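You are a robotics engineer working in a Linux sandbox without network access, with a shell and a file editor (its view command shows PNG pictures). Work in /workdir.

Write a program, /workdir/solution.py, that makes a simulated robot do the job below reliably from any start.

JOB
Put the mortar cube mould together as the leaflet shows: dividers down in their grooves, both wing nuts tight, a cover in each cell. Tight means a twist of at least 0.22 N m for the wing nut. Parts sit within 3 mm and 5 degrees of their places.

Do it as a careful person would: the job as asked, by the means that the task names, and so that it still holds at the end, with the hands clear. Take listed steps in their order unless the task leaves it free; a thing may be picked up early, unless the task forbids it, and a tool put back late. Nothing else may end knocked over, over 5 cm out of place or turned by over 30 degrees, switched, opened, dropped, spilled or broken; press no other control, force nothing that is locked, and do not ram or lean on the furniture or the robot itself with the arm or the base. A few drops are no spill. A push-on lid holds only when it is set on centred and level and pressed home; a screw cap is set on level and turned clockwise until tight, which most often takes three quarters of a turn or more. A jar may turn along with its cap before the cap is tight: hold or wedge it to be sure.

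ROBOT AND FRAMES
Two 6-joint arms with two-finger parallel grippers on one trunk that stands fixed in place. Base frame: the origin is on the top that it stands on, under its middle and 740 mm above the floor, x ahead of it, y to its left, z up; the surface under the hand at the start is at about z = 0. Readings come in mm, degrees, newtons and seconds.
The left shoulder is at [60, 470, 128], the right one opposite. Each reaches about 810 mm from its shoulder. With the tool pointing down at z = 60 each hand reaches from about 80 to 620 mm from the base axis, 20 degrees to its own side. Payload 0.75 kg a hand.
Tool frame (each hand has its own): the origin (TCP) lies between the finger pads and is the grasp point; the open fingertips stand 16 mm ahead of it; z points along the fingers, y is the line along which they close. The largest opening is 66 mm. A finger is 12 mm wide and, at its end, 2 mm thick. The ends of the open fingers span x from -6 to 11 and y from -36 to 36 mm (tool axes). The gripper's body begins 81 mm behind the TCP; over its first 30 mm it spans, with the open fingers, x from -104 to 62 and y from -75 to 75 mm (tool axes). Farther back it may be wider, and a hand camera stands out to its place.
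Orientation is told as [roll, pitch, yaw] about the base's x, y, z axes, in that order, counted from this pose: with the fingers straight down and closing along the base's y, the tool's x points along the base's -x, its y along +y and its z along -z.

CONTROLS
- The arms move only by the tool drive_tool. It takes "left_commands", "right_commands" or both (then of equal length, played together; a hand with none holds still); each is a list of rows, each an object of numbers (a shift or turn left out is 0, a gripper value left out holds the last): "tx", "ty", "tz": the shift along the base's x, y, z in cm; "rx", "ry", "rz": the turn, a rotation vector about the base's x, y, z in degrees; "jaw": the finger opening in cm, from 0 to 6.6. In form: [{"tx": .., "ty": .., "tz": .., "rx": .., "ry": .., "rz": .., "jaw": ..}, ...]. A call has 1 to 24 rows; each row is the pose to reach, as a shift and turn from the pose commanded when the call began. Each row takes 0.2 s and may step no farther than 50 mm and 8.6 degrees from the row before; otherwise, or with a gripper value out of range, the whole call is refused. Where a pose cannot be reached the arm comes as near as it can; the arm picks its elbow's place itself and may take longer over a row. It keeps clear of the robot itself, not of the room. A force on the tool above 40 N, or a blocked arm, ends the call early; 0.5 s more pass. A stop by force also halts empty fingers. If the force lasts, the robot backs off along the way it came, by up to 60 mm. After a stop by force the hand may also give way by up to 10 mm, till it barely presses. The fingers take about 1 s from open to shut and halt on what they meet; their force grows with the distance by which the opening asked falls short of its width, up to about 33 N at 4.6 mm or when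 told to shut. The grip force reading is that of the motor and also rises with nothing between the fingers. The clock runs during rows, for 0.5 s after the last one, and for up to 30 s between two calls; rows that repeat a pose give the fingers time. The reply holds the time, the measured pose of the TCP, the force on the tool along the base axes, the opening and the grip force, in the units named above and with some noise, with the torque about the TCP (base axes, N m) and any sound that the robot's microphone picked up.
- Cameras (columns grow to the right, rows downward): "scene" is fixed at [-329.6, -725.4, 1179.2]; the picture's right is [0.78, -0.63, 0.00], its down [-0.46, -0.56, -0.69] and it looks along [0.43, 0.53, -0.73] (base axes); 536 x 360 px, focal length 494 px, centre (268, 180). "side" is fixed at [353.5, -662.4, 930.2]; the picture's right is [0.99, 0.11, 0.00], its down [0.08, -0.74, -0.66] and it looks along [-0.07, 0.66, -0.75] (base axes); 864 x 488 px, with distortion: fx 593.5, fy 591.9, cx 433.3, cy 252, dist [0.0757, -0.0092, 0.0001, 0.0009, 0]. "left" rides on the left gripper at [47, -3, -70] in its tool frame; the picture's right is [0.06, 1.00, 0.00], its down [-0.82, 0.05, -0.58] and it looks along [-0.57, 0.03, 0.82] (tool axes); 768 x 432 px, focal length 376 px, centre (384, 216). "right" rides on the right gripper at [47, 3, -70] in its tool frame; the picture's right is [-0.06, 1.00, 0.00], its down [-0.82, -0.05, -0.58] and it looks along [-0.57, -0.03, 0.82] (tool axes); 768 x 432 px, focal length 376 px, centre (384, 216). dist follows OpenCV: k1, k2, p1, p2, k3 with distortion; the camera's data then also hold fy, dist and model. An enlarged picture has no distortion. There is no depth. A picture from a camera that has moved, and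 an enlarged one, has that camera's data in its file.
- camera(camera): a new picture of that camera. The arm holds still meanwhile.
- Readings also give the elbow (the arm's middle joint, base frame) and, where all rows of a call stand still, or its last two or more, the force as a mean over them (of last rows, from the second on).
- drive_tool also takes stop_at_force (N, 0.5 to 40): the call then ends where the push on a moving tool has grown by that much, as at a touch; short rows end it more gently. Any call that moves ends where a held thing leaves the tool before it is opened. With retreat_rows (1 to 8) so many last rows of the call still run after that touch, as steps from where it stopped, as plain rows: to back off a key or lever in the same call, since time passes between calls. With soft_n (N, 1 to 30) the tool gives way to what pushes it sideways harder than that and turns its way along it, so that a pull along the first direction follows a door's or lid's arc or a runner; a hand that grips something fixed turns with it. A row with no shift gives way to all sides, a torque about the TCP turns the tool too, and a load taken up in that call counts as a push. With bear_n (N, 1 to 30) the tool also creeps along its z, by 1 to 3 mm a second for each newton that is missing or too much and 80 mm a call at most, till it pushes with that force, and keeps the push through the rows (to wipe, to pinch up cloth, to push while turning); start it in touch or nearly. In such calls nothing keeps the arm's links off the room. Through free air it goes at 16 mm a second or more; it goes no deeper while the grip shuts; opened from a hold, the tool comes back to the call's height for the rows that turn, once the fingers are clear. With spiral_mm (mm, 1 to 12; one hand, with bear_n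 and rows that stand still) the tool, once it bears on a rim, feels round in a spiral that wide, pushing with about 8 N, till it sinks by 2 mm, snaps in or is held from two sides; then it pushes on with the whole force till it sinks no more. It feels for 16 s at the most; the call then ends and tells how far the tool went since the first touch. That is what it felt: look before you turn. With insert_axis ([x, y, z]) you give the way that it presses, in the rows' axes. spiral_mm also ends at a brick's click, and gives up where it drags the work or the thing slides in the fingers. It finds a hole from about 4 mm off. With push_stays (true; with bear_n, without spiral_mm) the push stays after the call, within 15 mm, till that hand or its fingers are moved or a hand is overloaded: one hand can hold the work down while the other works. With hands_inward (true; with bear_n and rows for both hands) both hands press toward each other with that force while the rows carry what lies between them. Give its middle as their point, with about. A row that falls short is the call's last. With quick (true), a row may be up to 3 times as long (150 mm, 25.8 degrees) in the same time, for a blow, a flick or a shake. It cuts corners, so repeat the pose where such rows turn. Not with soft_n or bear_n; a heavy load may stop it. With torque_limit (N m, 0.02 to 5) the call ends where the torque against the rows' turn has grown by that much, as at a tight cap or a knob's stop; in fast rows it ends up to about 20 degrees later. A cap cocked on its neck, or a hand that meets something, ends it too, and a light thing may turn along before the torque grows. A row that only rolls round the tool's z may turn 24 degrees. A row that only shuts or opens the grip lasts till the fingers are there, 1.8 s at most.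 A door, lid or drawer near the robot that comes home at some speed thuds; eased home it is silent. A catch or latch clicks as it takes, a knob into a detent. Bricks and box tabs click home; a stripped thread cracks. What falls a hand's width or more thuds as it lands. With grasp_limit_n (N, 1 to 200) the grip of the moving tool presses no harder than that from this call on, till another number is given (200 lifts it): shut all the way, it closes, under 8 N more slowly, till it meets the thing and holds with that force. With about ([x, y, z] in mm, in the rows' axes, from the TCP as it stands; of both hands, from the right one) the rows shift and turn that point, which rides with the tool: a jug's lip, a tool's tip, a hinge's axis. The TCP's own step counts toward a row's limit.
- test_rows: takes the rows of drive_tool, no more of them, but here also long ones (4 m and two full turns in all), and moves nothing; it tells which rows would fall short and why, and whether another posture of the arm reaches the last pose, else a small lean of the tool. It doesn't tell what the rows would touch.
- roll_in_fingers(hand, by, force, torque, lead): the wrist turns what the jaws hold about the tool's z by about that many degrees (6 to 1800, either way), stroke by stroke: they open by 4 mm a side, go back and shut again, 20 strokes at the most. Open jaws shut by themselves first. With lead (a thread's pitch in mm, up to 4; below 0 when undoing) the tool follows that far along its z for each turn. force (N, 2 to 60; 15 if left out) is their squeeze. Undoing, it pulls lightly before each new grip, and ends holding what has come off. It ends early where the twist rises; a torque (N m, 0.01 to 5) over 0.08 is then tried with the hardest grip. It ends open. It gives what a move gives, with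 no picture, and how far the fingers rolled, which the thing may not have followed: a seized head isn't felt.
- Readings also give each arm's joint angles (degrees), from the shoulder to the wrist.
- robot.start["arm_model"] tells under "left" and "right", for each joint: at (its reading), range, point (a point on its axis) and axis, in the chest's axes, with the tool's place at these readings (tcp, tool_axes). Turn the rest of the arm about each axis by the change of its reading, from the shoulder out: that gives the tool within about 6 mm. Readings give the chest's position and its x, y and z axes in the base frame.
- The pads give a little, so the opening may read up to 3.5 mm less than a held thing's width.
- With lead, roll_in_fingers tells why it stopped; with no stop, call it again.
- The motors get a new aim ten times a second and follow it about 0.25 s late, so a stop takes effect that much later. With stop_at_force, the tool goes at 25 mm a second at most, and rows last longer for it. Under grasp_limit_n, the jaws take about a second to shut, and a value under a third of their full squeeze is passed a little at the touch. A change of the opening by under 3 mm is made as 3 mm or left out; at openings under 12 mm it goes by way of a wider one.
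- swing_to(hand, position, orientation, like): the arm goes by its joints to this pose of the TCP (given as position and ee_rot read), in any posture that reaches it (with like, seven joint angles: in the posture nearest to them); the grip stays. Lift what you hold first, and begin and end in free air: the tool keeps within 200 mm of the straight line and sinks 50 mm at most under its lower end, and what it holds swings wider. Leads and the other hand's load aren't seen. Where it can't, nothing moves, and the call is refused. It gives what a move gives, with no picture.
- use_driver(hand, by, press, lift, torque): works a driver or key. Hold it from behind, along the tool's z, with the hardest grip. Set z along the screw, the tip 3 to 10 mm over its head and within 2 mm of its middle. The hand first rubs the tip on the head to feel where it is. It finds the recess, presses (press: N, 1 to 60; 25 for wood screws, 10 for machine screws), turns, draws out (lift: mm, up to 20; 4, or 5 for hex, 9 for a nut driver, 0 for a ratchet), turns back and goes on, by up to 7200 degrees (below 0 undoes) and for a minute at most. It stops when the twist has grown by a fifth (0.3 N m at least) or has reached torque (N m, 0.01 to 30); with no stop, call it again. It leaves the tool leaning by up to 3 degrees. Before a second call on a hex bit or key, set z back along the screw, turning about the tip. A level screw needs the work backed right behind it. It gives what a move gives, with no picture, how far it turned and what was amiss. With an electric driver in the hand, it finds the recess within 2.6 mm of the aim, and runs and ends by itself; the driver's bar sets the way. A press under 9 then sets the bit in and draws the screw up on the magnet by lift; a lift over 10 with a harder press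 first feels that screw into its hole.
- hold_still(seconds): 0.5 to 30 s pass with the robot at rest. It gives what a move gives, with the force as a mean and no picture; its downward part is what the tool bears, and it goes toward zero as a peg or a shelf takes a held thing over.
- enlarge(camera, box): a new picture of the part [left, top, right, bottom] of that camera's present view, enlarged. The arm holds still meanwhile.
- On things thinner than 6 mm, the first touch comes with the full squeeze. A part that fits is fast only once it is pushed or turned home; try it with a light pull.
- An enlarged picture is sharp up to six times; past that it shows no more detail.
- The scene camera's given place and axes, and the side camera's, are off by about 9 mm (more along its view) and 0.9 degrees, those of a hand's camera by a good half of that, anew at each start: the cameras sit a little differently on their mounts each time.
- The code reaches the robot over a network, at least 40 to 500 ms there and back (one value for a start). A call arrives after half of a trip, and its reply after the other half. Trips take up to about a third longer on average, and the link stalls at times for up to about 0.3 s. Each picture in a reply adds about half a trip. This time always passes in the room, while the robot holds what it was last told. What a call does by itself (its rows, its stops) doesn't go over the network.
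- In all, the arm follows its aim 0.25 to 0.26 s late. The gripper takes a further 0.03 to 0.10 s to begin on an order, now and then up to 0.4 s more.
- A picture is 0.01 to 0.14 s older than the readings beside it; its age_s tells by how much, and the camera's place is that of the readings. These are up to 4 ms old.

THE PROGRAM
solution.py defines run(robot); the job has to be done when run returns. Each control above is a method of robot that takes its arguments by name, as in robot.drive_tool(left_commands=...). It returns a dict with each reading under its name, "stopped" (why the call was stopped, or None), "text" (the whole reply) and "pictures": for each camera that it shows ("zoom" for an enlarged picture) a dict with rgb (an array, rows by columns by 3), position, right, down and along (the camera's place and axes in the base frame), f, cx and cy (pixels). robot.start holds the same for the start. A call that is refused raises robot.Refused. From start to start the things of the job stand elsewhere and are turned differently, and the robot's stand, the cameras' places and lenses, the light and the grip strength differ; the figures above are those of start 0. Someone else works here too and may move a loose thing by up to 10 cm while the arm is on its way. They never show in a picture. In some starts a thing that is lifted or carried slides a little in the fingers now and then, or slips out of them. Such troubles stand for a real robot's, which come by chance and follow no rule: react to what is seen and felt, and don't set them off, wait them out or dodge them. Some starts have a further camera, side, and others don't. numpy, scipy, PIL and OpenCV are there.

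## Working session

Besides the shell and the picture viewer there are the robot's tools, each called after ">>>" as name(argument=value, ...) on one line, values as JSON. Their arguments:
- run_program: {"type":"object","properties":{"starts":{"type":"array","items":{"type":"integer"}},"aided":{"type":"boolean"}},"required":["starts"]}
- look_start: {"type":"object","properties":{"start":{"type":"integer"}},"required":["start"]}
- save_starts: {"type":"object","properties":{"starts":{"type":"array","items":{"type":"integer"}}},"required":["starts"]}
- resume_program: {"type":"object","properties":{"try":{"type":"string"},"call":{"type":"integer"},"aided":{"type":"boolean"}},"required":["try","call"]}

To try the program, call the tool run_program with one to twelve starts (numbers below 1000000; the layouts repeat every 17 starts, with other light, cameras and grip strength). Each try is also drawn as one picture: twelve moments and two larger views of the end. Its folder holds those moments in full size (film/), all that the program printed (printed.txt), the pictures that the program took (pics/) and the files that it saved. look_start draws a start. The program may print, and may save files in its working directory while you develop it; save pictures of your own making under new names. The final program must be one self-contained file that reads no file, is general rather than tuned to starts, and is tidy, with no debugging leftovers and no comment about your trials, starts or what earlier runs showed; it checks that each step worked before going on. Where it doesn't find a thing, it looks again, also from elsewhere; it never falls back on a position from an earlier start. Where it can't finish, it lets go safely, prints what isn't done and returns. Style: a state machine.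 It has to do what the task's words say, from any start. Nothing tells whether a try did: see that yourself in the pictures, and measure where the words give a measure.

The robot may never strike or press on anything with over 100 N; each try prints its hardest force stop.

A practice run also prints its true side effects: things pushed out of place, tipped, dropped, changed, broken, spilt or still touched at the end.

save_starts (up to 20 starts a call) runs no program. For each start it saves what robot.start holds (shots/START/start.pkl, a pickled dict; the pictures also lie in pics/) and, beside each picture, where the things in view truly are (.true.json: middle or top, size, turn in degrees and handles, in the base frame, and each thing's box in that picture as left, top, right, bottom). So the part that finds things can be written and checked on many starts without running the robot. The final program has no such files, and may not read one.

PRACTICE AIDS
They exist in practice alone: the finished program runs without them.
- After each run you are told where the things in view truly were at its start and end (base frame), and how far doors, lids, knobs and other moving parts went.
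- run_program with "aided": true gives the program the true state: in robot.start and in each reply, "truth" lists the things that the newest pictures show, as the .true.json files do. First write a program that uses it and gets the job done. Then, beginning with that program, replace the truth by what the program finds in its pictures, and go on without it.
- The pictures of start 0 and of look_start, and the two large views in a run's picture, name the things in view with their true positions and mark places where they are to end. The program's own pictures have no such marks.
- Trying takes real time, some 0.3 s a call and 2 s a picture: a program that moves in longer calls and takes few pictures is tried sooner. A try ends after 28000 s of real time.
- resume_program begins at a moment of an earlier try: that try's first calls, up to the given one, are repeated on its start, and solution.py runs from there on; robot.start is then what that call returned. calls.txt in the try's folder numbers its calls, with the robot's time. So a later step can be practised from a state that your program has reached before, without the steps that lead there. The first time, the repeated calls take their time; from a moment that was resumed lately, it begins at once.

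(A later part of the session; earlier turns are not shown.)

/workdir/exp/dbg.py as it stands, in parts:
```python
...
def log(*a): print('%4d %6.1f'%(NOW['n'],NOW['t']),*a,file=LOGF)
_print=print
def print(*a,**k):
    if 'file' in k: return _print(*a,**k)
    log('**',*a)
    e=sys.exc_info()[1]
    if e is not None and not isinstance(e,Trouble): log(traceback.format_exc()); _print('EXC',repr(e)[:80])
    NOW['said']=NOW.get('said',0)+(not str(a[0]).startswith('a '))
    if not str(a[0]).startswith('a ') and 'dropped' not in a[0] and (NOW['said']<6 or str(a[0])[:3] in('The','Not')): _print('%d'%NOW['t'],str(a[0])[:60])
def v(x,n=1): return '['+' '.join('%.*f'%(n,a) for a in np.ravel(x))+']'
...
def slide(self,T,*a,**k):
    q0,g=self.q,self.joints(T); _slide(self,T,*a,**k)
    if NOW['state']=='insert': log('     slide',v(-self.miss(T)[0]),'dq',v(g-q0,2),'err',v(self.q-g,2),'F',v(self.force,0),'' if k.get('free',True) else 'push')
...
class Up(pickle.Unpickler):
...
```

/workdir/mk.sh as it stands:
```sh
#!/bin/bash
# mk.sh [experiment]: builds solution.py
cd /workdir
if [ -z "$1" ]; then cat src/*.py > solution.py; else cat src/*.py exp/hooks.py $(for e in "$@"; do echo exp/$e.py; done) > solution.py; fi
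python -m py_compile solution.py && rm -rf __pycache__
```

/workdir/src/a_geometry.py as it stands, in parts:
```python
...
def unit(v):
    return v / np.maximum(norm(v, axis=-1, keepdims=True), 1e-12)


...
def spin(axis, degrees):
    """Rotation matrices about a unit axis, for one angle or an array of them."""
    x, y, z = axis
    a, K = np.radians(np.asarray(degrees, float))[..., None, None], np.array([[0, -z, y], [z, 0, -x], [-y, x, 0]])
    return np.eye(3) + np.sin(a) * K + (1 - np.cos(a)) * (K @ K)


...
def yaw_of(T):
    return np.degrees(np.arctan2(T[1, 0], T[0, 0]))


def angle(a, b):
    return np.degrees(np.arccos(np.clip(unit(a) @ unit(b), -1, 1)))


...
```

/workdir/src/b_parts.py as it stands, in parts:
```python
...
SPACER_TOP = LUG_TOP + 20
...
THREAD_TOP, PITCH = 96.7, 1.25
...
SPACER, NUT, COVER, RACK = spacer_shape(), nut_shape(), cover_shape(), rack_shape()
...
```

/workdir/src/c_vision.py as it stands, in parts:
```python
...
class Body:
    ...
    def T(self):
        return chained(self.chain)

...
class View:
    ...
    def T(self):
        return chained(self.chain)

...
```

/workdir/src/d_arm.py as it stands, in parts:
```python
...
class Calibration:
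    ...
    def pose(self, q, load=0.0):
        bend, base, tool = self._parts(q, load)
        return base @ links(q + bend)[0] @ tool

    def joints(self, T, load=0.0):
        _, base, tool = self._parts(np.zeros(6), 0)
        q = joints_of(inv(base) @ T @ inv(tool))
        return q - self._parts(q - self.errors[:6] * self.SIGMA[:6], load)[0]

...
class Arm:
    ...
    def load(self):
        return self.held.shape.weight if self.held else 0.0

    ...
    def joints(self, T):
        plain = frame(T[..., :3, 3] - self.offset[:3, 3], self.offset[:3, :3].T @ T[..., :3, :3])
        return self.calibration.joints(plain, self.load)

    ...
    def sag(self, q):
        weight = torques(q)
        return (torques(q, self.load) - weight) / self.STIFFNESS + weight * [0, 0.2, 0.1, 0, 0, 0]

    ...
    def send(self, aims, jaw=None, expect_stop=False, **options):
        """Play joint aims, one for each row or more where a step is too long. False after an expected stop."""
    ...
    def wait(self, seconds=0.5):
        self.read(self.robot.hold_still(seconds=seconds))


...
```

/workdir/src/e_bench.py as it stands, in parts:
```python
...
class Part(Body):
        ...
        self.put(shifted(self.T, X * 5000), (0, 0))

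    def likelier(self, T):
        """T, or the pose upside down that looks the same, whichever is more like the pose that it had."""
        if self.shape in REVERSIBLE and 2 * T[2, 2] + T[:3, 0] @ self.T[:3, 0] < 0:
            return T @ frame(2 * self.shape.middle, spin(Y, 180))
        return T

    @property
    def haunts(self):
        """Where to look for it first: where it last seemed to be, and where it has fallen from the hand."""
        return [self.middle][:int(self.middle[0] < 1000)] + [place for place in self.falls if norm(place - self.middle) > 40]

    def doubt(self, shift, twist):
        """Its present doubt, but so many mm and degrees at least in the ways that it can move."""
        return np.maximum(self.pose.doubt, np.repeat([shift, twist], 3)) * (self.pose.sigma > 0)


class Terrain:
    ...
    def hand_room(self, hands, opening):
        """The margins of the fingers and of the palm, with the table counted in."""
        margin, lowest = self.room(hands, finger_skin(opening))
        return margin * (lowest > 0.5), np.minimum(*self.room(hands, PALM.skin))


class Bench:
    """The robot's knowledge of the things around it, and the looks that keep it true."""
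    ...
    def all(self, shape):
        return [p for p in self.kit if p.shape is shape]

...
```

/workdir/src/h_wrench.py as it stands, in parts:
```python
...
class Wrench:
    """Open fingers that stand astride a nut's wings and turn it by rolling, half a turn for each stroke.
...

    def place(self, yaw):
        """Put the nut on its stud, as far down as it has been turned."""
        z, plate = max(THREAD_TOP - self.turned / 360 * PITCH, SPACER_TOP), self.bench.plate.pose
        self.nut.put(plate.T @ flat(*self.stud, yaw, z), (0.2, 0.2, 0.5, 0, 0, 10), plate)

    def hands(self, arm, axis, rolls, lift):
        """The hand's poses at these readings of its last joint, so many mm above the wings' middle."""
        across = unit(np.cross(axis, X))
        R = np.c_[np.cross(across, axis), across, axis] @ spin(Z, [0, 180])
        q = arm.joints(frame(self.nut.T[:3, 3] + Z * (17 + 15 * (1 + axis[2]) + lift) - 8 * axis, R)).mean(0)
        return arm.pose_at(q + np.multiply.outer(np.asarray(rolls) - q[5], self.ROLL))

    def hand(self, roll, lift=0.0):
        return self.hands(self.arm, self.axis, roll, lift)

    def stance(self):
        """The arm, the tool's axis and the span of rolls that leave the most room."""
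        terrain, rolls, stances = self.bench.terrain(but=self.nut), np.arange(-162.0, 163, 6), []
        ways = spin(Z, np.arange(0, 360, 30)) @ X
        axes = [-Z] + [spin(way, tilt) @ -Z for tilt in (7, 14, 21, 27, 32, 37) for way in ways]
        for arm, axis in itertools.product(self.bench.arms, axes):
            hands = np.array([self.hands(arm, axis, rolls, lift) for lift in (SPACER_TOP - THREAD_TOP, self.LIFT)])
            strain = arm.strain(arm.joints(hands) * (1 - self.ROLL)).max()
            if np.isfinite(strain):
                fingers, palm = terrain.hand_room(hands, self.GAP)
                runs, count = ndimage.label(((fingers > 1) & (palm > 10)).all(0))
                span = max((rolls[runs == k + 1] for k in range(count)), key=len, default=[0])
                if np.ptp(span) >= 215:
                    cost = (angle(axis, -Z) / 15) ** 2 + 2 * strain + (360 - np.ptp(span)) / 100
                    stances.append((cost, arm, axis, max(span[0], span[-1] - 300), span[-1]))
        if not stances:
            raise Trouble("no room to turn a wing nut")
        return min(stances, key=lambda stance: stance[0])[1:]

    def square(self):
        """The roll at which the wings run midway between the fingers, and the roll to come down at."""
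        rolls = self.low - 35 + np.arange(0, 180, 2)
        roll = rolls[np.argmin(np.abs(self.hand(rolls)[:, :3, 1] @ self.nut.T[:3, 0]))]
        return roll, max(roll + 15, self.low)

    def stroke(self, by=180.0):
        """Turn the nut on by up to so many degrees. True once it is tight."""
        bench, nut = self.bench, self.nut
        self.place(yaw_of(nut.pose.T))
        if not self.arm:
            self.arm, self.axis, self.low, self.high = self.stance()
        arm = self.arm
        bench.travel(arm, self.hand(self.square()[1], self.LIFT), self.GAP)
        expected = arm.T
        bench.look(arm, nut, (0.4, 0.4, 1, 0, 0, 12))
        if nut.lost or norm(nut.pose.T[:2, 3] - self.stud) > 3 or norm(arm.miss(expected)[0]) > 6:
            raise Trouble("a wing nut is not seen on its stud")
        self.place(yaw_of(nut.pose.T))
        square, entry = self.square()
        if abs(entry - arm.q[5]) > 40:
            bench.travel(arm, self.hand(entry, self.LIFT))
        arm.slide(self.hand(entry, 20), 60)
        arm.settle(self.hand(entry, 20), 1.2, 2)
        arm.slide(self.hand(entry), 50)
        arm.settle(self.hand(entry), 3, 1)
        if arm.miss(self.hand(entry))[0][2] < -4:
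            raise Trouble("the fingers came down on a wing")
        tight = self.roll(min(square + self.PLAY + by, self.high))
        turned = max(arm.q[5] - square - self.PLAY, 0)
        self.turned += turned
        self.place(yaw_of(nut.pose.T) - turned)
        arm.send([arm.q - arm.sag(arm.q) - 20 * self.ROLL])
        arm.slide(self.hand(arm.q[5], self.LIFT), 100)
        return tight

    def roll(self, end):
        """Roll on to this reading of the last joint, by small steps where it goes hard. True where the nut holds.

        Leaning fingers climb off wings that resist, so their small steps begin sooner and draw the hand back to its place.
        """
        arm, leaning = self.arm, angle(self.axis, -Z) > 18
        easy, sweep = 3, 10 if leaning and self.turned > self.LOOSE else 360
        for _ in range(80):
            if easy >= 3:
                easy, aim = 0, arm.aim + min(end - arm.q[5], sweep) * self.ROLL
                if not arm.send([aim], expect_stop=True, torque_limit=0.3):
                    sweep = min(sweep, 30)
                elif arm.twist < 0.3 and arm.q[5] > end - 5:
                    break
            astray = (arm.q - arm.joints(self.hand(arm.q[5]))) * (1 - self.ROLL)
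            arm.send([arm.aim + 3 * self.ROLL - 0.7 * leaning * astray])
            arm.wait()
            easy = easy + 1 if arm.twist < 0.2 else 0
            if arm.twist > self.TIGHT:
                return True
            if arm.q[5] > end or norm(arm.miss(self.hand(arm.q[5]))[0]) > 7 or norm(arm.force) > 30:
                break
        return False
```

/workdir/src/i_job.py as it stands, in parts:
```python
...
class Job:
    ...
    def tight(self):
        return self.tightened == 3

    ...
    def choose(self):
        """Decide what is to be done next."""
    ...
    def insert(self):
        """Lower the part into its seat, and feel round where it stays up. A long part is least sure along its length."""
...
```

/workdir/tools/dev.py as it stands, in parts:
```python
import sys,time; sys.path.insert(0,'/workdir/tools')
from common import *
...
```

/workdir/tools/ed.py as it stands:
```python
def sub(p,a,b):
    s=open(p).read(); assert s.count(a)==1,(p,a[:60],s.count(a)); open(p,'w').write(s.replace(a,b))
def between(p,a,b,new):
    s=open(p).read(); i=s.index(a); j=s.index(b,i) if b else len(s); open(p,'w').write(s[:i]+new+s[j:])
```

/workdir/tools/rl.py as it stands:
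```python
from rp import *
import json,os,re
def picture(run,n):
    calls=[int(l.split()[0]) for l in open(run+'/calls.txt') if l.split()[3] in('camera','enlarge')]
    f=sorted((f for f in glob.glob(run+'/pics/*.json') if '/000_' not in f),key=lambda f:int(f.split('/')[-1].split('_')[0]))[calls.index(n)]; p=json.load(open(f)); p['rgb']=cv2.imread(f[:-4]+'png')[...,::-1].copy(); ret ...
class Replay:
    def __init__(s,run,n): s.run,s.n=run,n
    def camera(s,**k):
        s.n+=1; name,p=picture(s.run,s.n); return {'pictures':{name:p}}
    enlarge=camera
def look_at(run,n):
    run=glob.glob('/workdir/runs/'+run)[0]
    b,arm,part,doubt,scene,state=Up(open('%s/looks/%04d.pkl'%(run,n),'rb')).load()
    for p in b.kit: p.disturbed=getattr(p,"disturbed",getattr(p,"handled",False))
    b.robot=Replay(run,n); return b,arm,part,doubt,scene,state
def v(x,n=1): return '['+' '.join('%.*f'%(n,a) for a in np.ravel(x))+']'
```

```bash
cd /workdir; cp -r src backup/src_1730; cat > /tmp/e.py <<'E'
import sys; sys.path.insert(0,'/workdir/tools')
from ed import *
p='/workdir/src/h_wrench.py'
sub(p,"Z * (17 + 15 * (1 + axis[2]) + lift) - 8 * axis","Z * (13 + 14 * (1 + axis[2]) + lift) - 12 * axis")
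sub(p,"""    def place(self, yaw):""","""    @property
    def leaning(self):
        return angle(self.axis, -Z) > 18

    def place(self, yaw):""")
sub(p,"""        ways = spin(Z, np.arange(0, 360, 30)) @ X
        axes = [-Z] + [spin(way, tilt) @ -Z for tilt in (7, 14, 21, 27, 32, 37) for way in ways]
""","""        ways, lifts = spin(Z, np.arange(0, 360, 15)) @ X, (SPACER_TOP - self.nut.T[2, 3], self.LIFT)
        axes = [-Z] + [spin(way, tilt) @ -Z for tilt in (7, 14, 20, 24, 27, 30, 33, 37, 42) for way in ways]
""")
sub(p,"for lift in (SPACER_TOP - THREAD_TOP, self.LIFT)])","for lift in lifts])")
sub(p,'''        """Turn the nut on by up to so many degrees. True once it is tight."""''',
'''        """Turn the nut on by up to so many degrees. True once it is tight.

        Leaning fingers rub, so their twist counts only where the nut has hardly turned.
        """''')
sub(p,"""        arm.send([arm.q - arm.sag(arm.q) - 20 * self.ROLL])
        arm.slide(self.hand(arm.q[5], self.LIFT), 100)
        return tight
""","""        arm.send([arm.q - arm.sag(arm.q) - 20 * self.ROLL], expect_stop=True)
        arm.slide(self.hand(arm.q[5], self.LIFT), 100)
        return tight and not (self.leaning and turned > 30)
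""")
sub(p,"""        arm, leaning = self.arm, angle(self.axis, -Z) > 18
        easy, sweep = 3, 10 if leaning and self.turned > self.LOOSE else 360
""","""        arm, easy, sweep = self.arm, 3, 10 if self.leaning and self.turned > self.LOOSE else 360
""")
sub(p,"""            arm.send([arm.aim + 3 * self.ROLL - 0.7 * leaning * astray])
""","""            if not arm.send([arm.aim + 3 * self.ROLL - 0.7 * self.leaning * astray], expect_stop=True):
                break
""")
E
python /tmp/e.py; cat > tools/t56.py <<'E'
from rl import *
import time
for f in ['074_start303/job_1148','074_start303/job_0640']+[r+'/'+os.path.basename(sorted(glob.glob('/workdir/runs/%s/job_*choose.pkl'%r))[-1])[:8] for r in ('074_start269','074_start286','074_start252','074_start251','074_start254')]:
    job=Up(open('/workdir/runs/%s_choose.pkl'%f,'rb')).load()
    job.bench.kit=[p for p in job.bench.kit if p.shape is not COVER]
    for w in job.wrenches.values():
        w.place(0); t=time.process_time(); arm,axis,lo,hi=w.stance()
        q=arm.joints(w.hands(arm,axis,0.0,0))
        print(f,v(w.nut.T[:3,3],0),arm.name,'%.0f %.0f'%(angle(axis,-Z),np.degrees(np.arctan2(axis[1],axis[0]))),lo,hi,v(q),'%.1fs'%(time.process_time()-t))
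E
cd tools; OMP_NUM_THREADS=1 python t56.py; cat ../exp/dbg.py | grep -n "def roll" -A2
```

```text
074_start303/job_1148 [82 25 90] left 30 -165 -138.0 162.0 [-74.0 17.7 93.7 -27.6 72.0 0.0] 1.6s
074_start303/job_1148 [334 35 90] left 0 -180 -138.0 162.0 [-58.2 32.1 65.3 3.7 81.9 -0.0] 3.5s
074_start303/job_0640 [83 28 94] left 30 -165 -138.0 162.0 [-73.9 17.3 93.6 -27.3 72.7 -0.0] 1.5s
074_start303/job_0640 [335 35 97] left 7 -75 -138.0 162.0 [-57.4 26.9 72.9 1.6 73.0 0.0] 3.0s
074_start269/job_1377 [65 39 90] left 30 -165 -138.0 162.0 [-73.8 17.6 93.8 -27.6 72.3 0.0] 1.6s
074_start269/job_1377 [317 46 90] left 7 -75 -138.0 162.0 [-57.3 27.4 73.3 1.4 72.3 -0.0] 3.5s
074_start286/job_1277 [336 49 90] left 7 -75 -138.0 162.0 [-57.3 27.4 73.3 1.5 72.3 -0.0] 3.4s
074_start286/job_1277 [84 43 90] left 30 -165 -138.0 162.0 [-73.8 17.6 93.9 -27.7 72.2 0.0] 1.5s
074_start252/job_1178 [342 25 90] left 7 -75 -138.0 162.0 [-57.3 27.4 73.5 1.6 72.1 -0.0] 3.1s
074_start252/job_1178 [90 21 91] left 30 -165 -138.0 162.0 [-73.8 17.5 94.2 -27.7 71.8 0.0] 1.5s
074_start251/job_1076 [364 207 90] left 0 -180 -138.0 162.0 [-43.0 13.3 94.6 2.0 71.4 0.0] 3.1s
074_start251/job_1076 [347 -45 90] right 0 -180 -138.0 162.0 [54.0 31.4 66.4 0.8 82.8 -0.0] 3.2s
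074_start254/job_1213 [313 11 90] left 7 -75 -138.0 162.0 [-61.7 31.4 66.2 -3.9 76.5 -0.0] 3.4s
074_start254/job_1213 [341 262 90] left 0 -180 -138.0 162.0 [-39.1 1.4 110.4 -2.5 69.1 -0.0] 3.1s
79:def roll(self,end):
80-    q=self.arm.q[5]; r=_roll(self,end); log('  roll %s tilt %.0f %.0f->%.0f of %.0f twist %.2f turned %.0f'%(self.arm.name[0],angle(self.axis,-Z),q,self.arm.q[5],end,self.arm.twist,self.turned),r); return r
81-Wrench.roll=roll
```

```bash
cd /workdir; ./mk.sh dbg
```

```text
(no output)
```

>>> run_program(starts=[320,337,354,371])

```text
start 320: the program ran to its end; ended at 2111 s after 1166 calls; force stops 0; side effects: none; picture: runs/075_start320/film.png
truly, at the start (base frame, mm): mould plate middle [213.0, 44.0, 49.0], turned 1.0 degrees; mould wall middle [447.0, 239.0, 25.0], turned -95.0 degrees; mould wall middle [468.0, -4.0, 25.0], turned -90.0 degrees; divider middle [344.0, 286.0, 31.0], turned -112.0 degrees; divider middle [331.0, 252.0, 31.0], turned -112.0 degrees; divider middle [317.0, 219.0, 31.0], turned -112.0 degrees; divider middle [304.0, 186.0, 31.0], turned -112.0 degrees; filling collar middle [289.0, -236.0, 10.0], turned 11.0 degrees; spacer middle [144.0, 202.0, 10.0], turned 150.0 degrees; spacer middle [397.0, -35.0, 10.0], turned 90.0 degrees; cell cover middle [243.0, 447.0, 20.0], turned -150.0 degrees; cell cover middle [416.0, 573.0, 20.0], turned -38.0 degrees; cell cover middle [419.0, 414.0, 20.0], turned -128.0 degrees; wing nut middle [225.0, -53.0, 9.0], turned -2.0 degrees; wing nut middle [493.0, 221.0, 9.0], turned -94.0 degrees; pier brick middle [438.0, -359.0, 17.0], turned 93.0 degrees
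truly, at the end (base frame, mm): mould plate middle [213.0, 44.0, 49.0], turned 1.0 degrees; mould wall middle [212.0, 76.0, 39.0], turned 1.0 degrees; mould wall middle [214.0, 11.0, 39.0], turned -179.0 degrees; divider middle [129.0, 41.0, 39.0], turned 1.0 degrees; divider middle [297.0, 45.0, 39.0], turned 1.0 degrees; divider middle [185.0, 43.0, 39.0], turned -179.0 degrees; divider middle [241.0, 44.0, 39.0], turned -179.0 degrees; filling collar middle [212.0, 44.0, 74.0], turned -179.0 degrees; spacer middle [339.0, 47.0, 80.0], turned -37.0 degrees; spacer middle [87.0, 41.0, 80.0], turned 166.0 degrees; cell cover middle [157.0, 41.0, 78.0], turned -89.0 degrees; cell cover middle [213.0, 42.0, 78.0], turned 91.0 degrees; cell cover middle [270.0, 46.0, 78.0], turned -89.0 degrees; wing nut middle [87.0, 41.0, 102.0], turned 83.0 degrees; wing nut middle [339.0, 47.0, 102.0], turned 79.0 degrees; keystone middle [474.0, -780.0, 36.0], turned -95.0 degrees
2110 The mould is together.

start 337: the program ran to its end; ended at 2198 s after 1273 calls; force stops 0; side effects: none; picture: runs/075_start337/film.png
truly, at the start (base frame, mm): mould plate middle [213.0, 44.0, 49.0], turned 1.0 degrees; mould wall middle [447.0, 239.0, 25.0], turned -95.0 degrees; mould wall middle [468.0, -4.0, 25.0], turned -90.0 degrees; divider middle [344.0, 286.0, 31.0], turned -112.0 degrees; divider middle [331.0, 252.0, 31.0], turned -112.0 degrees; divider middle [317.0, 219.0, 31.0], turned -112.0 degrees; divider middle [304.0, 186.0, 31.0], turned -112.0 degrees; filling collar middle [289.0, -236.0, 10.0], turned 11.0 degrees; spacer middle [144.0, 202.0, 10.0], turned 150.0 degrees; spacer middle [397.0, -35.0, 10.0], turned 90.0 degrees; cell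 cover middle [243.0, 447.0, 20.0], turned -150.0 degrees; cell cover middle [416.0, 573.0, 20.0], turned -38.0 degrees; cell cover middle [419.0, 414.0, 20.0], turned -128.0 degrees; wing nut middle [225.0, -53.0, 9.0], turned -2.0 degrees; wing nut middle [493.0, 221.0, 9.0], turned -94.0 degrees; pier brick middle [438.0, -359.0, 17.0], turned 93.0 degrees
truly, at the end (base frame, mm): mould plate middle [213.0, 43.0, 49.0], turned 1.0 degrees; mould wall middle [212.0, 76.0, 39.0], turned 1.0 degrees; mould wall middle [214.0, 11.0, 39.0], turned -179.0 degrees; divider middle [129.0, 41.0, 39.0], turned 2.0 degrees; divider middle [297.0, 45.0, 39.0], turned 2.0 degrees; divider middle [185.0, 42.0, 39.0], turned 1.0 degrees; divider middle [241.0, 44.0, 39.0], turned 2.0 degrees; filling collar middle [213.0, 43.0, 74.0], turned -179.0 degrees; spacer middle [339.0, 47.0, 80.0], turned -111.0 degrees; spacer middle [87.0, 40.0, 80.0], turned 154.0 degrees; cell cover middle [158.0, 41.0, 78.0], turned -89.0 degrees; cell cover middle [214.0, 44.0, 78.0], turned 91.0 degrees; cell cover middle [270.0, 44.0, 78.0], turned -89.0 degrees; wing nut middle [87.0, 40.0, 102.0], turned 33.0 degrees; wing nut middle [339.0, 46.0, 102.0], turned 165.0 degrees; keystone middle [474.0, -780.0, 36.0], turned -95.0 degrees
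2197 The mould is together.

start 354: the program ran to its end; ended at 1924 s after 1315 calls; force stops 0; side effects: none; picture: runs/075_start354/film.png
truly, at the start (base frame, mm): mould plate middle [213.0, 44.0, 49.0], turned 1.0 degrees; mould wall middle [447.0, 239.0, 25.0], turned -95.0 degrees; mould wall middle [468.0, -4.0, 25.0], turned -90.0 degrees; divider middle [344.0, 286.0, 31.0], turned -112.0 degrees; divider middle [331.0, 252.0, 31.0], turned -112.0 degrees; divider middle [317.0, 219.0, 31.0], turned -112.0 degrees; divider middle [304.0, 186.0, 31.0], turned -112.0 degrees; filling collar middle [289.0, -236.0, 10.0], turned 11.0 degrees; spacer middle [144.0, 202.0, 10.0], turned 150.0 degrees; spacer middle [397.0, -35.0, 10.0], turned 90.0 degrees; cell cover middle [243.0, 447.0, 20.0], turned -150.0 degrees; cell cover middle [416.0, 573.0, 20.0], turned -38.0 degrees; cell cover middle [419.0, 414.0, 20.0], turned -128.0 degrees; wing nut middle [225.0, -53.0, 9.0], turned -2.0 degrees; wing nut middle [493.0, 221.0, 9.0], turned -94.0 degrees; pier brick middle [438.0, -359.0, 17.0], turned 93.0 degrees
truly, at the end (base frame, mm): mould plate middle [213.0, 44.0, 49.0], turned 1.0 degrees; mould wall middle [212.0, 76.0, 39.0], turned 1.0 degrees; mould wall middle [214.0, 11.0, 39.0], turned -179.0 degrees; divider middle [297.0, 46.0, 39.0], turned 2.0 degrees; divider middle [185.0, 42.0, 39.0], turned -178.0 degrees; divider middle [240.0, 43.0, 39.0], turned 2.0 degrees; divider middle [129.0, 42.0, 39.0], turned 2.0 degrees; filling collar middle [212.0, 44.0, 74.0], turned -179.0 degrees; spacer middle [339.0, 46.0, 80.0], turned -39.0 degrees; spacer middle [86.0, 41.0, 80.0], turned 167.0 degrees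; cell cover middle [157.0, 42.0, 78.0], turned -88.0 degrees; cell cover middle [213.0, 42.0, 78.0], turned 91.0 degrees; cell cover middle [269.0, 44.0, 78.0], turned -89.0 degrees; wing nut middle [87.0, 41.0, 102.0], turned 57.0 degrees; wing nut middle [339.0, 46.0, 102.0], turned 125.0 degrees; keystone middle [474.0, -780.0, 36.0], turned -95.0 degrees
1923 The mould is together.

start 371: the program ran to its end; ended at 1882 s after 1282 calls; force stops 0; side effects: none; picture: runs/075_start371/film.png
truly, at the start (base frame, mm): mould plate middle [213.0, 44.0, 49.0], turned 1.0 degrees; mould wall middle [447.0, 239.0, 25.0], turned -95.0 degrees; mould wall middle [468.0, -4.0, 25.0], turned -90.0 degrees; divider middle [344.0, 286.0, 31.0], turned -112.0 degrees; divider middle [331.0, 252.0, 31.0], turned -112.0 degrees; divider middle [317.0, 219.0, 31.0], turned -112.0 degrees; divider middle [304.0, 186.0, 31.0], turned -112.0 degrees; filling collar middle [289.0, -236.0, 10.0], turned 11.0 degrees; spacer middle [144.0, 202.0, 10.0], turned 150.0 degrees; spacer middle [397.0, -35.0, 10.0], turned 90.0 degrees; cell cover middle [243.0, 447.0, 20.0], turned -150.0 degrees; cell cover middle [416.0, 573.0, 20.0], turned -38.0 degrees; cell cover middle [419.0, 414.0, 20.0], turned -128.0 degrees; wing nut middle [225.0, -53.0, 9.0], turned -2.0 degrees; wing nut middle [493.0, 221.0, 9.0], turned -94.0 degrees; pier brick middle [438.0, -359.0, 17.0], turned 93.0 degrees
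truly, at the end (base frame, mm): mould plate middle [213.0, 44.0, 49.0], turned 1.0 degrees; mould wall middle [212.0, 75.0, 39.0], turned 1.0 degrees; mould wall middle [214.0, 11.0, 39.0], turned -179.0 degrees; divider middle [129.0, 42.0, 39.0], turned 1.0 degrees; divider middle [297.0, 45.0, 39.0], turned 1.0 degrees; divider middle [185.0, 42.0, 39.0], turned -178.0 degrees; divider middle [241.0, 44.0, 39.0], turned -179.0 degrees; filling collar middle [212.0, 44.0, 74.0], turned -179.0 degrees; spacer middle [339.0, 46.0, 80.0], turned -21.0 degrees; spacer middle [86.0, 40.0, 80.0], turned 165.0 degrees; cell cover middle [158.0, 42.0, 78.0], turned -88.0 degrees; cell cover middle [213.0, 43.0, 78.0], turned 91.0 degrees; cell cover middle [270.0, 45.0, 78.0], turned -89.0 degrees; wing nut middle [87.0, 41.0, 102.0], turned 52.0 degrees; wing nut middle [339.0, 46.0, 102.0], turned 161.0 degrees; keystone middle [474.0, -780.0, 36.0], turned -95.0 degrees
538 reach: the collar has moved
1882 The mould is together.
```

```bash
cd /workdir; for s in 320 337 354 371; do echo == $s; grep -E "roll l|roll r|\*\* (tighten|a wing nut is t|the mould)|STOP" runs/075_start$s/log.txt | cut -c1-130 | sed 's/STOP drive_tool stopped in/STOP/; s/; the comm.*//' | tail -16; done
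```

```text
== 320
 880 1588.4   roll l tilt 7 -46->162 of 162 twist 0.03 turned 639 False
 891 1616.3   roll l tilt 7 -56->162 of 162 twist 0.04 turned 806 False
 901 1642.5   roll l tilt 7 -46->162 of 162 twist -0.03 turned 984 False
 912 1670.3   roll l tilt 7 -54->162 of 162 twist 0.03 turned 1152 False
 921 1695.9   roll l tilt 7 -46->161 of 162 twist 0.08 turned 1327 False
 932 1723.6   roll l tilt 7 -48->161 of 162 twist 0.08 turned 1495 False
 942 1749.4   roll l tilt 7 -54->162 of 162 twist 0.05 turned 1664 False
 951 1773.5 STOP row 12 (left hand): the torque grew by the amount asked
 961 1786.0   roll l tilt 7 -54->93 of 162 twist 0.50 turned 1840 True
 963 1789.3 ** a wing nut is tight after 5.4 turns
1004 1846.1   roll l tilt 30 -14->62 of 162 twist 0.52 turned 1750 True
1036 1896.8   roll l tilt 30 -138->-90 of 72 twist 0.53 turned 1786 True
1038 1900.2 ** a wing nut is tight after 5.0 turns
1044 1912.5 STOP row 6 (left hand): the torque grew by the amount asked
1050 1919.8   roll l tilt 7 -126->-78 of 94 twist 0.54 turned 1947 True
1052 1923.9 ** a wing nut is tight after 5.4 turns
== 337
 759 1444.2   roll l tilt 30 -40->161 of 162 twist 0.09 turned 1247 False
 817 1526.2   roll l tilt 30 -50->76 of 162 twist 0.03 turned 1408 False
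 907 1647.2   roll l tilt 30 -120->85 of 100 twist 0.03 turned 1494 False
1002 1774.0   roll l tilt 30 -118->94 of 102 twist 0.49 turned 1659 False
1045 1835.4   roll l tilt 30 -122->-46 of 98 twist 0.54 turned 1831 True
1071 1871.5   roll l tilt 30 -90->-38 of 130 twist 0.51 turned 1866 True
1072 1872.8 STOP row 3 (left hand): the held thing left the tool
1073 1874.6 ** a wing nut is tight after 5.2 turns
1082 1897.7   roll l tilt 7 6->164 of 162 twist 0.31 turned 1749 False
1093 1922.6 STOP row 6 (left hand): the torque grew by the amount asked
1105 1936.9   roll l tilt 7 -54->18 of 162 twist 0.51 turned 1867 True
1107 1940.2 ** a wing nut is tight after 5.3 turns
1128 1971.8 STOP row 2 (left hand): the torque grew by the amount asked
1130 1974.2   roll l tilt 30 -80->-37 of 140 twist 0.57 turned 1878 True
1131 1976.0 STOP row 3 (left hand): the held thing left the tool
1132 1977.9 ** a wing nut is tight after 5.2 turns
== 354
 978 1454.7   roll l tilt 7 -54->162 of 162 twist 0.05 turned 987 False
 989 1479.0   roll l tilt 7 -52->161 of 162 twist 0.08 turned 1163 False
1000 1503.2   roll l tilt 7 -56->161 of 162 twist 0.12 turned 1336 False
1011 1527.8   roll l tilt 7 -48->161 of 162 twist 0.08 turned 1513 False
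1022 1551.9   roll l tilt 7 -52->161 of 162 twist 0.06 turned 1683 False
1032 1572.8 STOP row 9 (left hand): the torque grew by the amount asked
1038 1578.5   roll l tilt 7 -52->52 of 162 twist 0.50 turned 1856 True
1040 1581.4 ** a wing nut is tight after 5.3 turns
1088 1631.9   roll l tilt 30 -10->68 of 162 twist 0.53 turned 1751 True
1127 1679.2 STOP row 1 (left hand): the held thing left the tool
1127 1679.2   roll l tilt 30 -138->-75 of 76 twist 0.11 turned 1789 False
1152 1708.2   roll l tilt 30 -114->-65 of 106 twist 0.62 turned 1818 True
1154 1711.0 ** a wing nut is tight after 5.1 turns
1160 1724.7 STOP row 8 (left hand): the torque grew by the amount asked
1166 1730.4   roll l tilt 7 10->59 of 162 twist 0.64 turned 1920 True
1168 1733.2 ** a wing nut is tight after 5.4 turns
== 371
 786 1226.0   roll l tilt 30 -96->123 of 124 twist 0.14 turned 357 False
 795 1247.9   roll l tilt 30 -92->127 of 128 twist 0.12 turned 536 False
 806 1273.5   roll l tilt 30 -86->134 of 134 twist 0.10 turned 715 False
 818 1299.6   roll l tilt 30 -76->143 of 144 twist 0.04 turned 895 False
 830 1327.8   roll l tilt 30 -64->155 of 156 twist 0.06 turned 1074 False
 839 1351.3   roll l tilt 30 -56->161 of 162 twist 0.02 turned 1254 False
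 897 1417.5   roll l tilt 30 -48->78 of 162 twist 0.05 turned 1431 False
 981 1508.8   roll l tilt 30 -116->83 of 104 twist 0.09 turned 1516 False
1068 1603.3   roll l tilt 30 -120->82 of 100 twist 0.10 turned 1675 False
1099 1643.7   roll l tilt 30 -120->-62 of 100 twist 0.53 turned 1837 True
1101 1646.4 ** a wing nut is tight after 5.2 turns
1106 1660.6 STOP row 16 (left hand): the torque grew by the amount asked
1116 1670.0   roll l tilt 7 -138->25 of 62 twist 0.51 turned 1750 True
1118 1673.0 ** a wing nut is tight after 5.3 turns
1142 1703.1   roll l tilt 30 -103->-54 of 118 twist 0.58 turned 1855 True
1144 1706.4 ** a wing nut is tight after 5.2 turns
```

```bash
cd /workdir; ls runs/074_start251/job*choose.pkl runs/074_start255/job*choose.pkl runs/074_start265/job*choose.pkl | sed 's/.*start//' | tr '\n' ' '; grep -n -m1 TIGHTEN runs/074_start251/log.txt runs/074_start255/log.txt runs/074_start265/log.txt; cat > exp/breakaway.py <<'E'
FORCE=dict(on=True)
_stance=Wrench.stance
def stance(self):
    if not FORCE['on']: return _stance(self)
    terrain, rolls, stances = self.bench.terrain(but=self.nut), np.arange(-162.0, 163, 6), []
    ways, lifts = spin(Z, np.arange(0, 360, 15)) @ X, (SPACER_TOP - self.nut.T[2, 3], self.LIFT)
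    out=unit(np.r_[self.stud,0]*[1,0,0]); out=self.bench.plate.T[:3,:3]@out
    for arm, axis in itertools.product(self.bench.arms, [spin(way,30)@-Z for way in ways]):
        hands = np.array([self.hands(arm, axis, rolls, lift) for lift in lifts])
        strain = arm.strain(arm.joints(hands) * (1 - self.ROLL)).max()
        if np.isfinite(strain):
            fingers, palm = terrain.hand_room(hands, self.GAP)
            runs, count = ndimage.label(((fingers > 1) & (palm > 10)).all(0))
            span = max((rolls[runs == k + 1] for k in range(count)), key=len, default=[0])
            if np.ptp(span) >= 215:
                stances.append((2*strain+(360 - np.ptp(span)) / 100, arm, axis, max(span[0], span[-1] - 300), span[-1]))
    return min(stances, key=lambda s: s[0])[1:]
Wrench.stance=stance
def probe_roll(self,end):
    arm=self.arm; square=self.square()[0]
    arm.send([arm.aim+max(square+35-arm.q[5],0)*self.ROLL]); tw=[]
    for _ in range(40):
        arm.send([arm.aim+2*self.ROLL],expect_stop=True); arm.wait(); tw.append(arm.twist)
        if arm.twist>FORCE['level']: break
    log('   probe',v(tw,2)); FORCE['got']=arm.twist
    return False
_look2=Bench.look
def look2(self,arm,part=None,*a,**k):
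    r=_look2(self,arm,part,*a,**k)
    if part and part.shape is NUT: FORCE['yaw']=yaw_of(part.pose.T)
    return r
Bench.look=look2
def until(job):
    if not job.tight: return False
    if FORCE['on']:
        FORCE['on']=False; Wrench.roll=probe_roll
        for w in job.wrenches.values():
            w.arm=None; row=[]
            for level in (0.15,0.3,0.38,0.46,0.54,0.62,0.15):
                FORCE['level']=level; w.stroke(); row.append('%.0f/%.2f'%(FORCE['yaw'],FORCE['got']))
            _print('yaw before / twist',*row)
    return True
UNTIL=until
E
cat > exp/r.py <<'E'
RESUME='/workdir/runs/074_start251/job_XXXX_choose.pkl'
E
```

```text
251/job_0029_choose.pkl 251/job_0057_choose.pkl 251/job_0087_choose.pkl 251/job_0131_choose.pkl 251/job_0161_choose.pkl 251/job_0215_choose.pkl 251/job_0260_choose.pkl 251/job_0316_choose.pkl 251/job_0377_choose.pkl 251/job_0427_choose.pkl 251/job_0470_choose.pkl 251/job_0510_choose.pkl 251/job_0556_choose.pkl 251/job_0581_choose.pkl 251/job_0622_choose.pkl 251/job_0688_choose.pkl 251/job_0800_choose.pkl 251/job_0832_choose.pkl 251/job_0876_choose.pkl 251/job_0916_choose.pkl 251/job_0943_choose.pkl 251/job_0983_choose.pkl 251/job_1022_choose.pkl 251/job_1067_choose.pkl 251/job_1076_choose.pkl 255/job_0029_choose.pkl 255/job_0057_choose.pkl 255/job_0084_choose.pkl 255/job_0122_choose.pkl 255/job_0177_choose.pkl 255/job_0223_choose.pkl 255/job_0268_choose.pkl 255/job_0313_choose.pkl 255/job_0363_choose.pkl 255/job_0416_choose.pkl 255/job_0460_choose.pkl 255/job_0516_choose.pkl 255/job_0563_choose.pkl 255/job_0592_choose.pkl 255/job_0628_choose.pkl 255/job_0664_choose.pkl 255/job_0696_choose.pkl 255/job_0728_choose.pkl 255/job_0780_choose.pkl 255/job_0852_choose.pkl 255/job_0888_choose.pkl 255/job_0930_choose.pkl 255/job_0969_choose.pkl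 255/job_1025_choose.pkl 255/job_1068_choose.pkl 255/job_1076_choose.pkl 265/job_0029_choose.pkl 265/job_0054_choose.pkl 265/job_0079_choose.pkl 265/job_0119_choose.pkl 265/job_0147_choose.pkl 265/job_0188_choose.pkl 265/job_0263_choose.pkl 265/job_0307_choose.pkl 265/job_0353_choose.pkl 265/job_0372_choose.pkl 265/job_0374_choose.pkl 265/job_0378_choose.pkl 265/job_0403_choose.pkl 265/job_0454_choose.pkl 265/job_0500_choose.pkl 265/job_0549_choose.pkl 265/job_0552_choose.pkl 265/job_0595_choose.pkl 265/job_0621_choose.pkl 265/job_0667_choose.pkl 265/job_0670_choose.pkl 265/job_0706_choose.pkl 265/job_0742_choose.pkl 265/job_0816_choose.pkl 265/job_0844_choose.pkl 265/job_1044_choose.pkl 265/job_1116_choose.pkl 265/job_1246_choose.pkl 265/job_1309_choose.pkl 265/job_1312_choose.pkl 265/job_1354_choose.pkl 265/job_1391_choose.pkl 265/job_1399_choose.pkl runs/074_start251/log.txt:447: 665 1039.5 TIGHTEN
runs/074_start255/log.txt:420: 628 1081.9 TIGHTEN
runs/074_start265/log.txt:529: 775 1145.5 TIGHTEN
```

```bash
cd /workdir; ./mk.sh dbg breakaway
```

```text
(no output)
```

>>> run_program(starts=[256,257,258])

```text
start 256: the program ran to its end; ended at 2766 s after 1954 calls; force stops 0; side effects: none; picture: runs/076_start256/film.png
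truly, at the start (base frame, mm): mould plate middle [369.0, 120.0, 49.0], turned -86.0 degrees; mould wall middle [531.0, 373.0, 25.0], turned 4.0 degrees; mould wall middle [511.0, -5.0, 25.0], turned 92.0 degrees; divider middle [370.0, 424.0, 31.0], turned -101.0 degrees; divider middle [363.0, 389.0, 31.0], turned -101.0 degrees; divider middle [356.0, 354.0, 31.0], turned -101.0 degrees; divider middle [349.0, 318.0, 31.0], turned -101.0 degrees; filling collar middle [392.0, -194.0, 10.0], turned 3.0 degrees; spacer middle [376.0, -92.0, 10.0], turned 32.0 degrees; spacer middle [268.0, -266.0, 10.0], turned -82.0 degrees; cell cover middle [359.0, 523.0, 20.0], turned 94.0 degrees; cell cover middle [209.0, 281.0, 20.0], turned 94.0 degrees; cell cover middle [467.0, 533.0, 20.0], turned 17.0 degrees; wing nut middle [254.0, -29.0, 9.0], turned 92.0 degrees; wing nut middle [252.0, 167.0, 9.0], turned 74.0 degrees; pier brick middle [438.0, -359.0, 17.0], turned 93.0 degrees
truly, at the end (base frame, mm): mould plate middle [371.0, 120.0, 49.0], turned -85.0 degrees; mould wall middle [403.0, 123.0, 39.0], turned -85.0 degrees; mould wall middle [339.0, 116.0, 39.0], turned 95.0 degrees; divider middle [363.0, 203.0, 39.0], turned 95.0 degrees; divider middle [374.0, 91.0, 39.0], turned -85.0 degrees; divider middle [369.0, 147.0, 39.0], turned -85.0 degrees; divider middle [379.0, 36.0, 39.0], turned 95.0 degrees; filling collar middle [372.0, 121.0, 74.0], turned 95.0 degrees; spacer middle [384.0, -5.0, 80.0], turned 20.0 degrees; spacer middle [359.0, 246.0, 80.0], turned 103.0 degrees; cell cover middle [359.0, 523.0, 20.0], turned 94.0 degrees; cell cover middle [209.0, 281.0, 20.0], turned 94.0 degrees; cell cover middle [467.0, 533.0, 20.0], turned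 17.0 degrees; wing nut middle [383.0, -5.0, 102.0], turned -24.0 degrees; wing nut middle [359.0, 245.0, 102.0], turned 17.0 degrees; keystone middle [474.0, -780.0, 36.0], turned -95.0 degrees
yaw before / twist -75/0.28 -75/0.33 -75/0.51 -76/0.53 -77/0.71 -79/0.73 -79/0.22
yaw before / twist 63/0.26 63/0.43 63/0.50 62/0.65 62/0.66 61/0.69 60/0.21
2765 Not done: cover, cover, cover

start 257: the program ran to its end; ended at 3579 s after 2008 calls; force stops 0; side effects: none; picture: runs/076_start257/film.png
truly, at the start (base frame, mm): mould plate middle [345.0, 42.0, 49.0], turned 88.0 degrees; mould wall middle [493.0, 240.0, 25.0], turned -100.0 degrees; mould wall middle [475.0, -25.0, 25.0], turned 87.0 degrees; divider middle [231.0, 402.0, 31.0], turned -71.0 degrees; divider middle [243.0, 368.0, 31.0], turned -71.0 degrees; divider middle [255.0, 334.0, 31.0], turned -71.0 degrees; divider middle [267.0, 300.0, 31.0], turned -71.0 degrees; filling collar middle [391.0, -209.0, 10.0], turned 169.0 degrees; spacer middle [230.0, 215.0, 10.0], turned 120.0 degrees; spacer middle [186.0, -112.0, 10.0], turned -54.0 degrees; cell cover middle [403.0, 310.0, 20.0], turned 8.0 degrees; cell cover middle [269.0, 485.0, 20.0], turned -111.0 degrees; cell cover middle [448.0, 521.0, 20.0], turned -17.0 degrees; wing nut middle [242.0, -32.0, 9.0], turned -150.0 degrees; wing nut middle [189.0, 114.0, 9.0], turned 159.0 degrees; pier brick middle [438.0, -359.0, 17.0], turned 93.0 degrees
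truly, at the end (base frame, mm): mould plate middle [344.0, 42.0, 49.0], turned 88.0 degrees; mould wall middle [312.0, 42.0, 39.0], turned 88.0 degrees; mould wall middle [377.0, 40.0, 39.0], turned -92.0 degrees; divider middle [342.0, -43.0, 39.0], turned 88.0 degrees; divider middle [346.0, 126.0, 39.0], turned 88.0 degrees; divider middle [344.0, 14.0, 39.0], turned 88.0 degrees; divider middle [346.0, 69.0, 39.0], turned -92.0 degrees; filling collar middle [344.0, 41.0, 74.0], turned -92.0 degrees; spacer middle [349.0, 167.0, 80.0], turned -147.0 degrees; spacer middle [340.0, -83.0, 80.0], turned -149.0 degrees; cell cover middle [403.0, 310.0, 20.0], turned 8.0 degrees; cell cover middle [269.0, 485.0, 20.0], turned -111.0 degrees; cell cover middle [448.0, 521.0, 20.0], turned -17.0 degrees; wing nut middle [340.0, -84.0, 102.0], turned 158.0 degrees; wing nut middle [349.0, 168.0, 102.0], turned 148.0 degrees; keystone middle [474.0, -780.0, 36.0], turned -95.0 degrees
yaw before / twist 77/0.17 77/0.37 75/0.40 75/0.48 72/0.54 69/0.69 60/0.16
yaw before / twist 75/0.20 75/0.42 74/0.47 74/0.59 73/0.73 72/0.66 70/0.17
3578 Not done: cover, cover, cover

start 258: the program ran to its end; ended at 2722 s after 2011 calls; force stops 0; side effects: none; picture: runs/076_start258/film.png
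truly, at the start (base frame, mm): mould plate middle [321.0, 56.0, 49.0], turned -87.0 degrees; mould wall middle [447.0, 219.0, 25.0], turned 100.0 degrees; mould wall middle [465.0, -202.0, 25.0], turned 105.0 degrees; divider middle [291.0, 356.0, 31.0], turned -79.0 degrees; divider middle [298.0, 321.0, 31.0], turned -79.0 degrees; divider middle [305.0, 286.0, 31.0], turned -79.0 degrees; divider middle [311.0, 250.0, 31.0], turned -79.0 degrees; filling collar middle [239.0, -283.0, 10.0], turned 12.0 degrees; spacer middle [116.0, -14.0, 10.0], turned -102.0 degrees; spacer middle [448.0, 9.0, 10.0], turned 2.0 degrees; cell cover middle [113.0, 163.0, 20.0], turned 116.0 degrees; cell cover middle [430.0, 436.0, 20.0], turned -6.0 degrees; cell cover middle [574.0, 367.0, 20.0], turned 48.0 degrees; wing nut middle [466.0, 61.0, 9.0], turned 47.0 degrees; wing nut middle [451.0, -51.0, 9.0], turned -85.0 degrees; pier brick middle [438.0, -409.0, 17.0], turned 93.0 degrees
truly, at the end (base frame, mm): mould plate middle [323.0, 58.0, 49.0], turned -87.0 degrees; mould wall middle [355.0, 60.0, 39.0], turned -87.0 degrees; mould wall middle [290.0, 56.0, 39.0], turned 93.0 degrees; divider middle [327.0, -26.0, 39.0], turned 94.0 degrees; divider middle [317.0, 142.0, 39.0], turned 94.0 degrees; divider middle [322.0, 85.0, 39.0], turned -87.0 degrees; divider middle [324.0, 30.0, 39.0], turned -87.0 degrees; filling collar middle [322.0, 57.0, 74.0], turned -87.0 degrees; spacer middle [330.0, -67.0, 80.0], turned -159.0 degrees; spacer middle [315.0, 184.0, 80.0], turned -114.0 degrees; cell cover middle [113.0, 163.0, 20.0], turned 116.0 degrees; cell cover middle [430.0, 436.0, 20.0], turned -6.0 degrees; cell cover middle [574.0, 367.0, 20.0], turned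 48.0 degrees; wing nut middle [315.0, 184.0, 102.0], turned 71.0 degrees; wing nut middle [330.0, -68.0, 102.0], turned -21.0 degrees; keystone middle [474.0, -830.0, 36.0], turned -95.0 degrees
yaw before / twist -115/0.38 -115/0.51 -115/0.51 -115/0.75 -115/0.58 -115/0.87 -115/0.20
yaw before / twist -20/0.35 -20/0.36 -20/0.52 -21/0.61 -21/0.57 -22/0.63 -22/0.19
2722 Not done: cover, cover, cover
```

```bash
cd /workdir; for s in 256 257 258; do echo == $s; grep -E "roll l|roll r|\*\* (tighten|a wing nut is t|the mould)|STOP" runs/076_start$s/log.txt | cut -c1-130 | sed 's/STOP drive_tool stopped in/STOP/; s/; the comm.*//' | tail -14; done; grep probe runs/076_start257/log.txt | head -7 | cut -c1-250
```

```text
== 256
1299 1939.5 STOP row 1 (right hand): the held thing left the tool
1299 1939.5   roll r tilt 30 0->93 of 162 twist 0.12 turned 1974 False
1331 1982.5   roll r tilt 30 -118->-67 of 102 twist 0.60 turned 2027 True
1333 1985.4 ** a wing nut is tight after 5.7 turns
1383 2047.1   roll l tilt 30 4->92 of 162 twist 0.48 turned 1751 False
1430 2105.4   roll l tilt 30 -112->-31 of 108 twist 0.07 turned 1799 False
1478 2159.2   roll l tilt 30 -70->15 of 150 twist 0.53 turned 1839 True
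1479 2160.3 STOP row 3 (left hand): the held thing left the tool
1499 2185.1 STOP row 2 (left hand): the torque grew by the amount asked
1503 2189.1   roll l tilt 30 -26->21 of 162 twist 0.66 turned 1884 True
1505 2192.0 ** a wing nut is tight after 5.3 turns
1528 2228.0   roll r tilt 30 -104->-65 of 116 twist 0.65 turned 2038 True
1529 2229.6 STOP row 3 (right hand): the held thing left the tool
1530 2231.2 ** a wing nut is tight after 5.7 turns
== 257
1098 2108.0   roll r tilt 30 -138->75 of 76 twist 0.27 turned 898 False
1109 2137.7   roll r tilt 30 -138->67 of 68 twist 0.21 turned 1077 False
1118 2164.2   roll r tilt 30 -138->70 of 70 twist 0.03 turned 1256 False
1205 2295.0   roll r tilt 30 -138->71 of 70 twist 0.10 turned 1436 False
1291 2423.2   roll r tilt 30 -138->76 of 76 twist 0.17 turned 1617 False
1390 2570.6   roll r tilt 30 -138->80 of 82 twist 0.61 turned 1796 True
1422 2625.8   roll r tilt 30 -138->-90 of 78 twist 0.53 turned 1974 True
1423 2627.6 STOP row 3 (right hand): the held thing left the tool
1424 2629.7 ** a wing nut is tight after 5.5 turns
1489 2735.2   roll l tilt 30 -82->41 of 138 twist 0.55 turned 1752 True
1511 2770.9   roll l tilt 30 6->42 of 162 twist 0.55 turned 1835 True
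1513 2774.5 ** a wing nut is tight after 5.1 turns
1549 2841.5   roll r tilt 30 -130->-76 of 90 twist 0.58 turned 1986 True
1551 2845.2 ** a wing nut is tight after 5.6 turns
== 258
1208 1795.3   roll l tilt 30 -104->110 of 116 twist 0.39 turned 1613 False
1293 1885.8   roll l tilt 30 -100->97 of 120 twist 0.51 turned 1787 True
1333 1934.2   roll l tilt 30 -118->-51 of 102 twist 0.52 turned 1944 True
1334 1935.2 STOP row 3 (left hand): the held thing left the tool
1335 1936.7 ** a wing nut is tight after 5.5 turns
1407 2022.0   roll r tilt 30 -138->23 of 78 twist 0.15 turned 1749 False
1442 2060.5   roll r tilt 30 -28->36 of 162 twist 0.45 turned 1873 False
1503 2123.1   roll r tilt 30 -6->104 of 162 twist 0.57 turned 1897 True
1504 2124.6 STOP row 3 (right hand): the held thing left the tool
1531 2159.9   roll r tilt 30 -118->-67 of 102 twist 0.74 turned 1967 True
1533 2162.7 ** a wing nut is tight after 5.5 turns
1563 2204.7   roll l tilt 30 -92->-38 of 128 twist 0.78 turned 1971 True
1564 2205.9 STOP row 3 (left hand): the held thing left the tool
1565 2207.5 ** a wing nut is tight after 5.5 turns
1581 2904.7    probe [0.03 0.03 -0.01 -0.00 -0.01 0.02 0.01 0.08 0.10 0.17]
1611 2951.1    probe [0.04 0.05 0.02 0.03 0.04 0.05 0.04 0.02 0.05 0.23 0.37]
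1644 3002.3    probe [0.09 0.04 0.07 0.04 0.03 0.05 0.07 0.07 0.02 0.05 0.16 0.40]
1676 3051.3    probe [-0.00 0.06 0.08 0.04 0.03 -0.00 0.01 0.06 0.08 0.31 0.43 0.48]
1709 3101.3    probe [0.00 0.05 -0.00 -0.00 -0.04 0.04 0.02 0.10 0.01 0.14 0.31 0.46 0.54]
1749 3161.1    probe [0.06 0.02 0.03 0.04 0.05 -0.01 0.05 0.07 0.07 0.24 0.49 0.55 0.58 0.57 0.62 0.69]
1778 3206.4    probe [0.09 -0.03 0.05 0.01 0.02 0.05 0.06 0.07 0.12 0.16]
```

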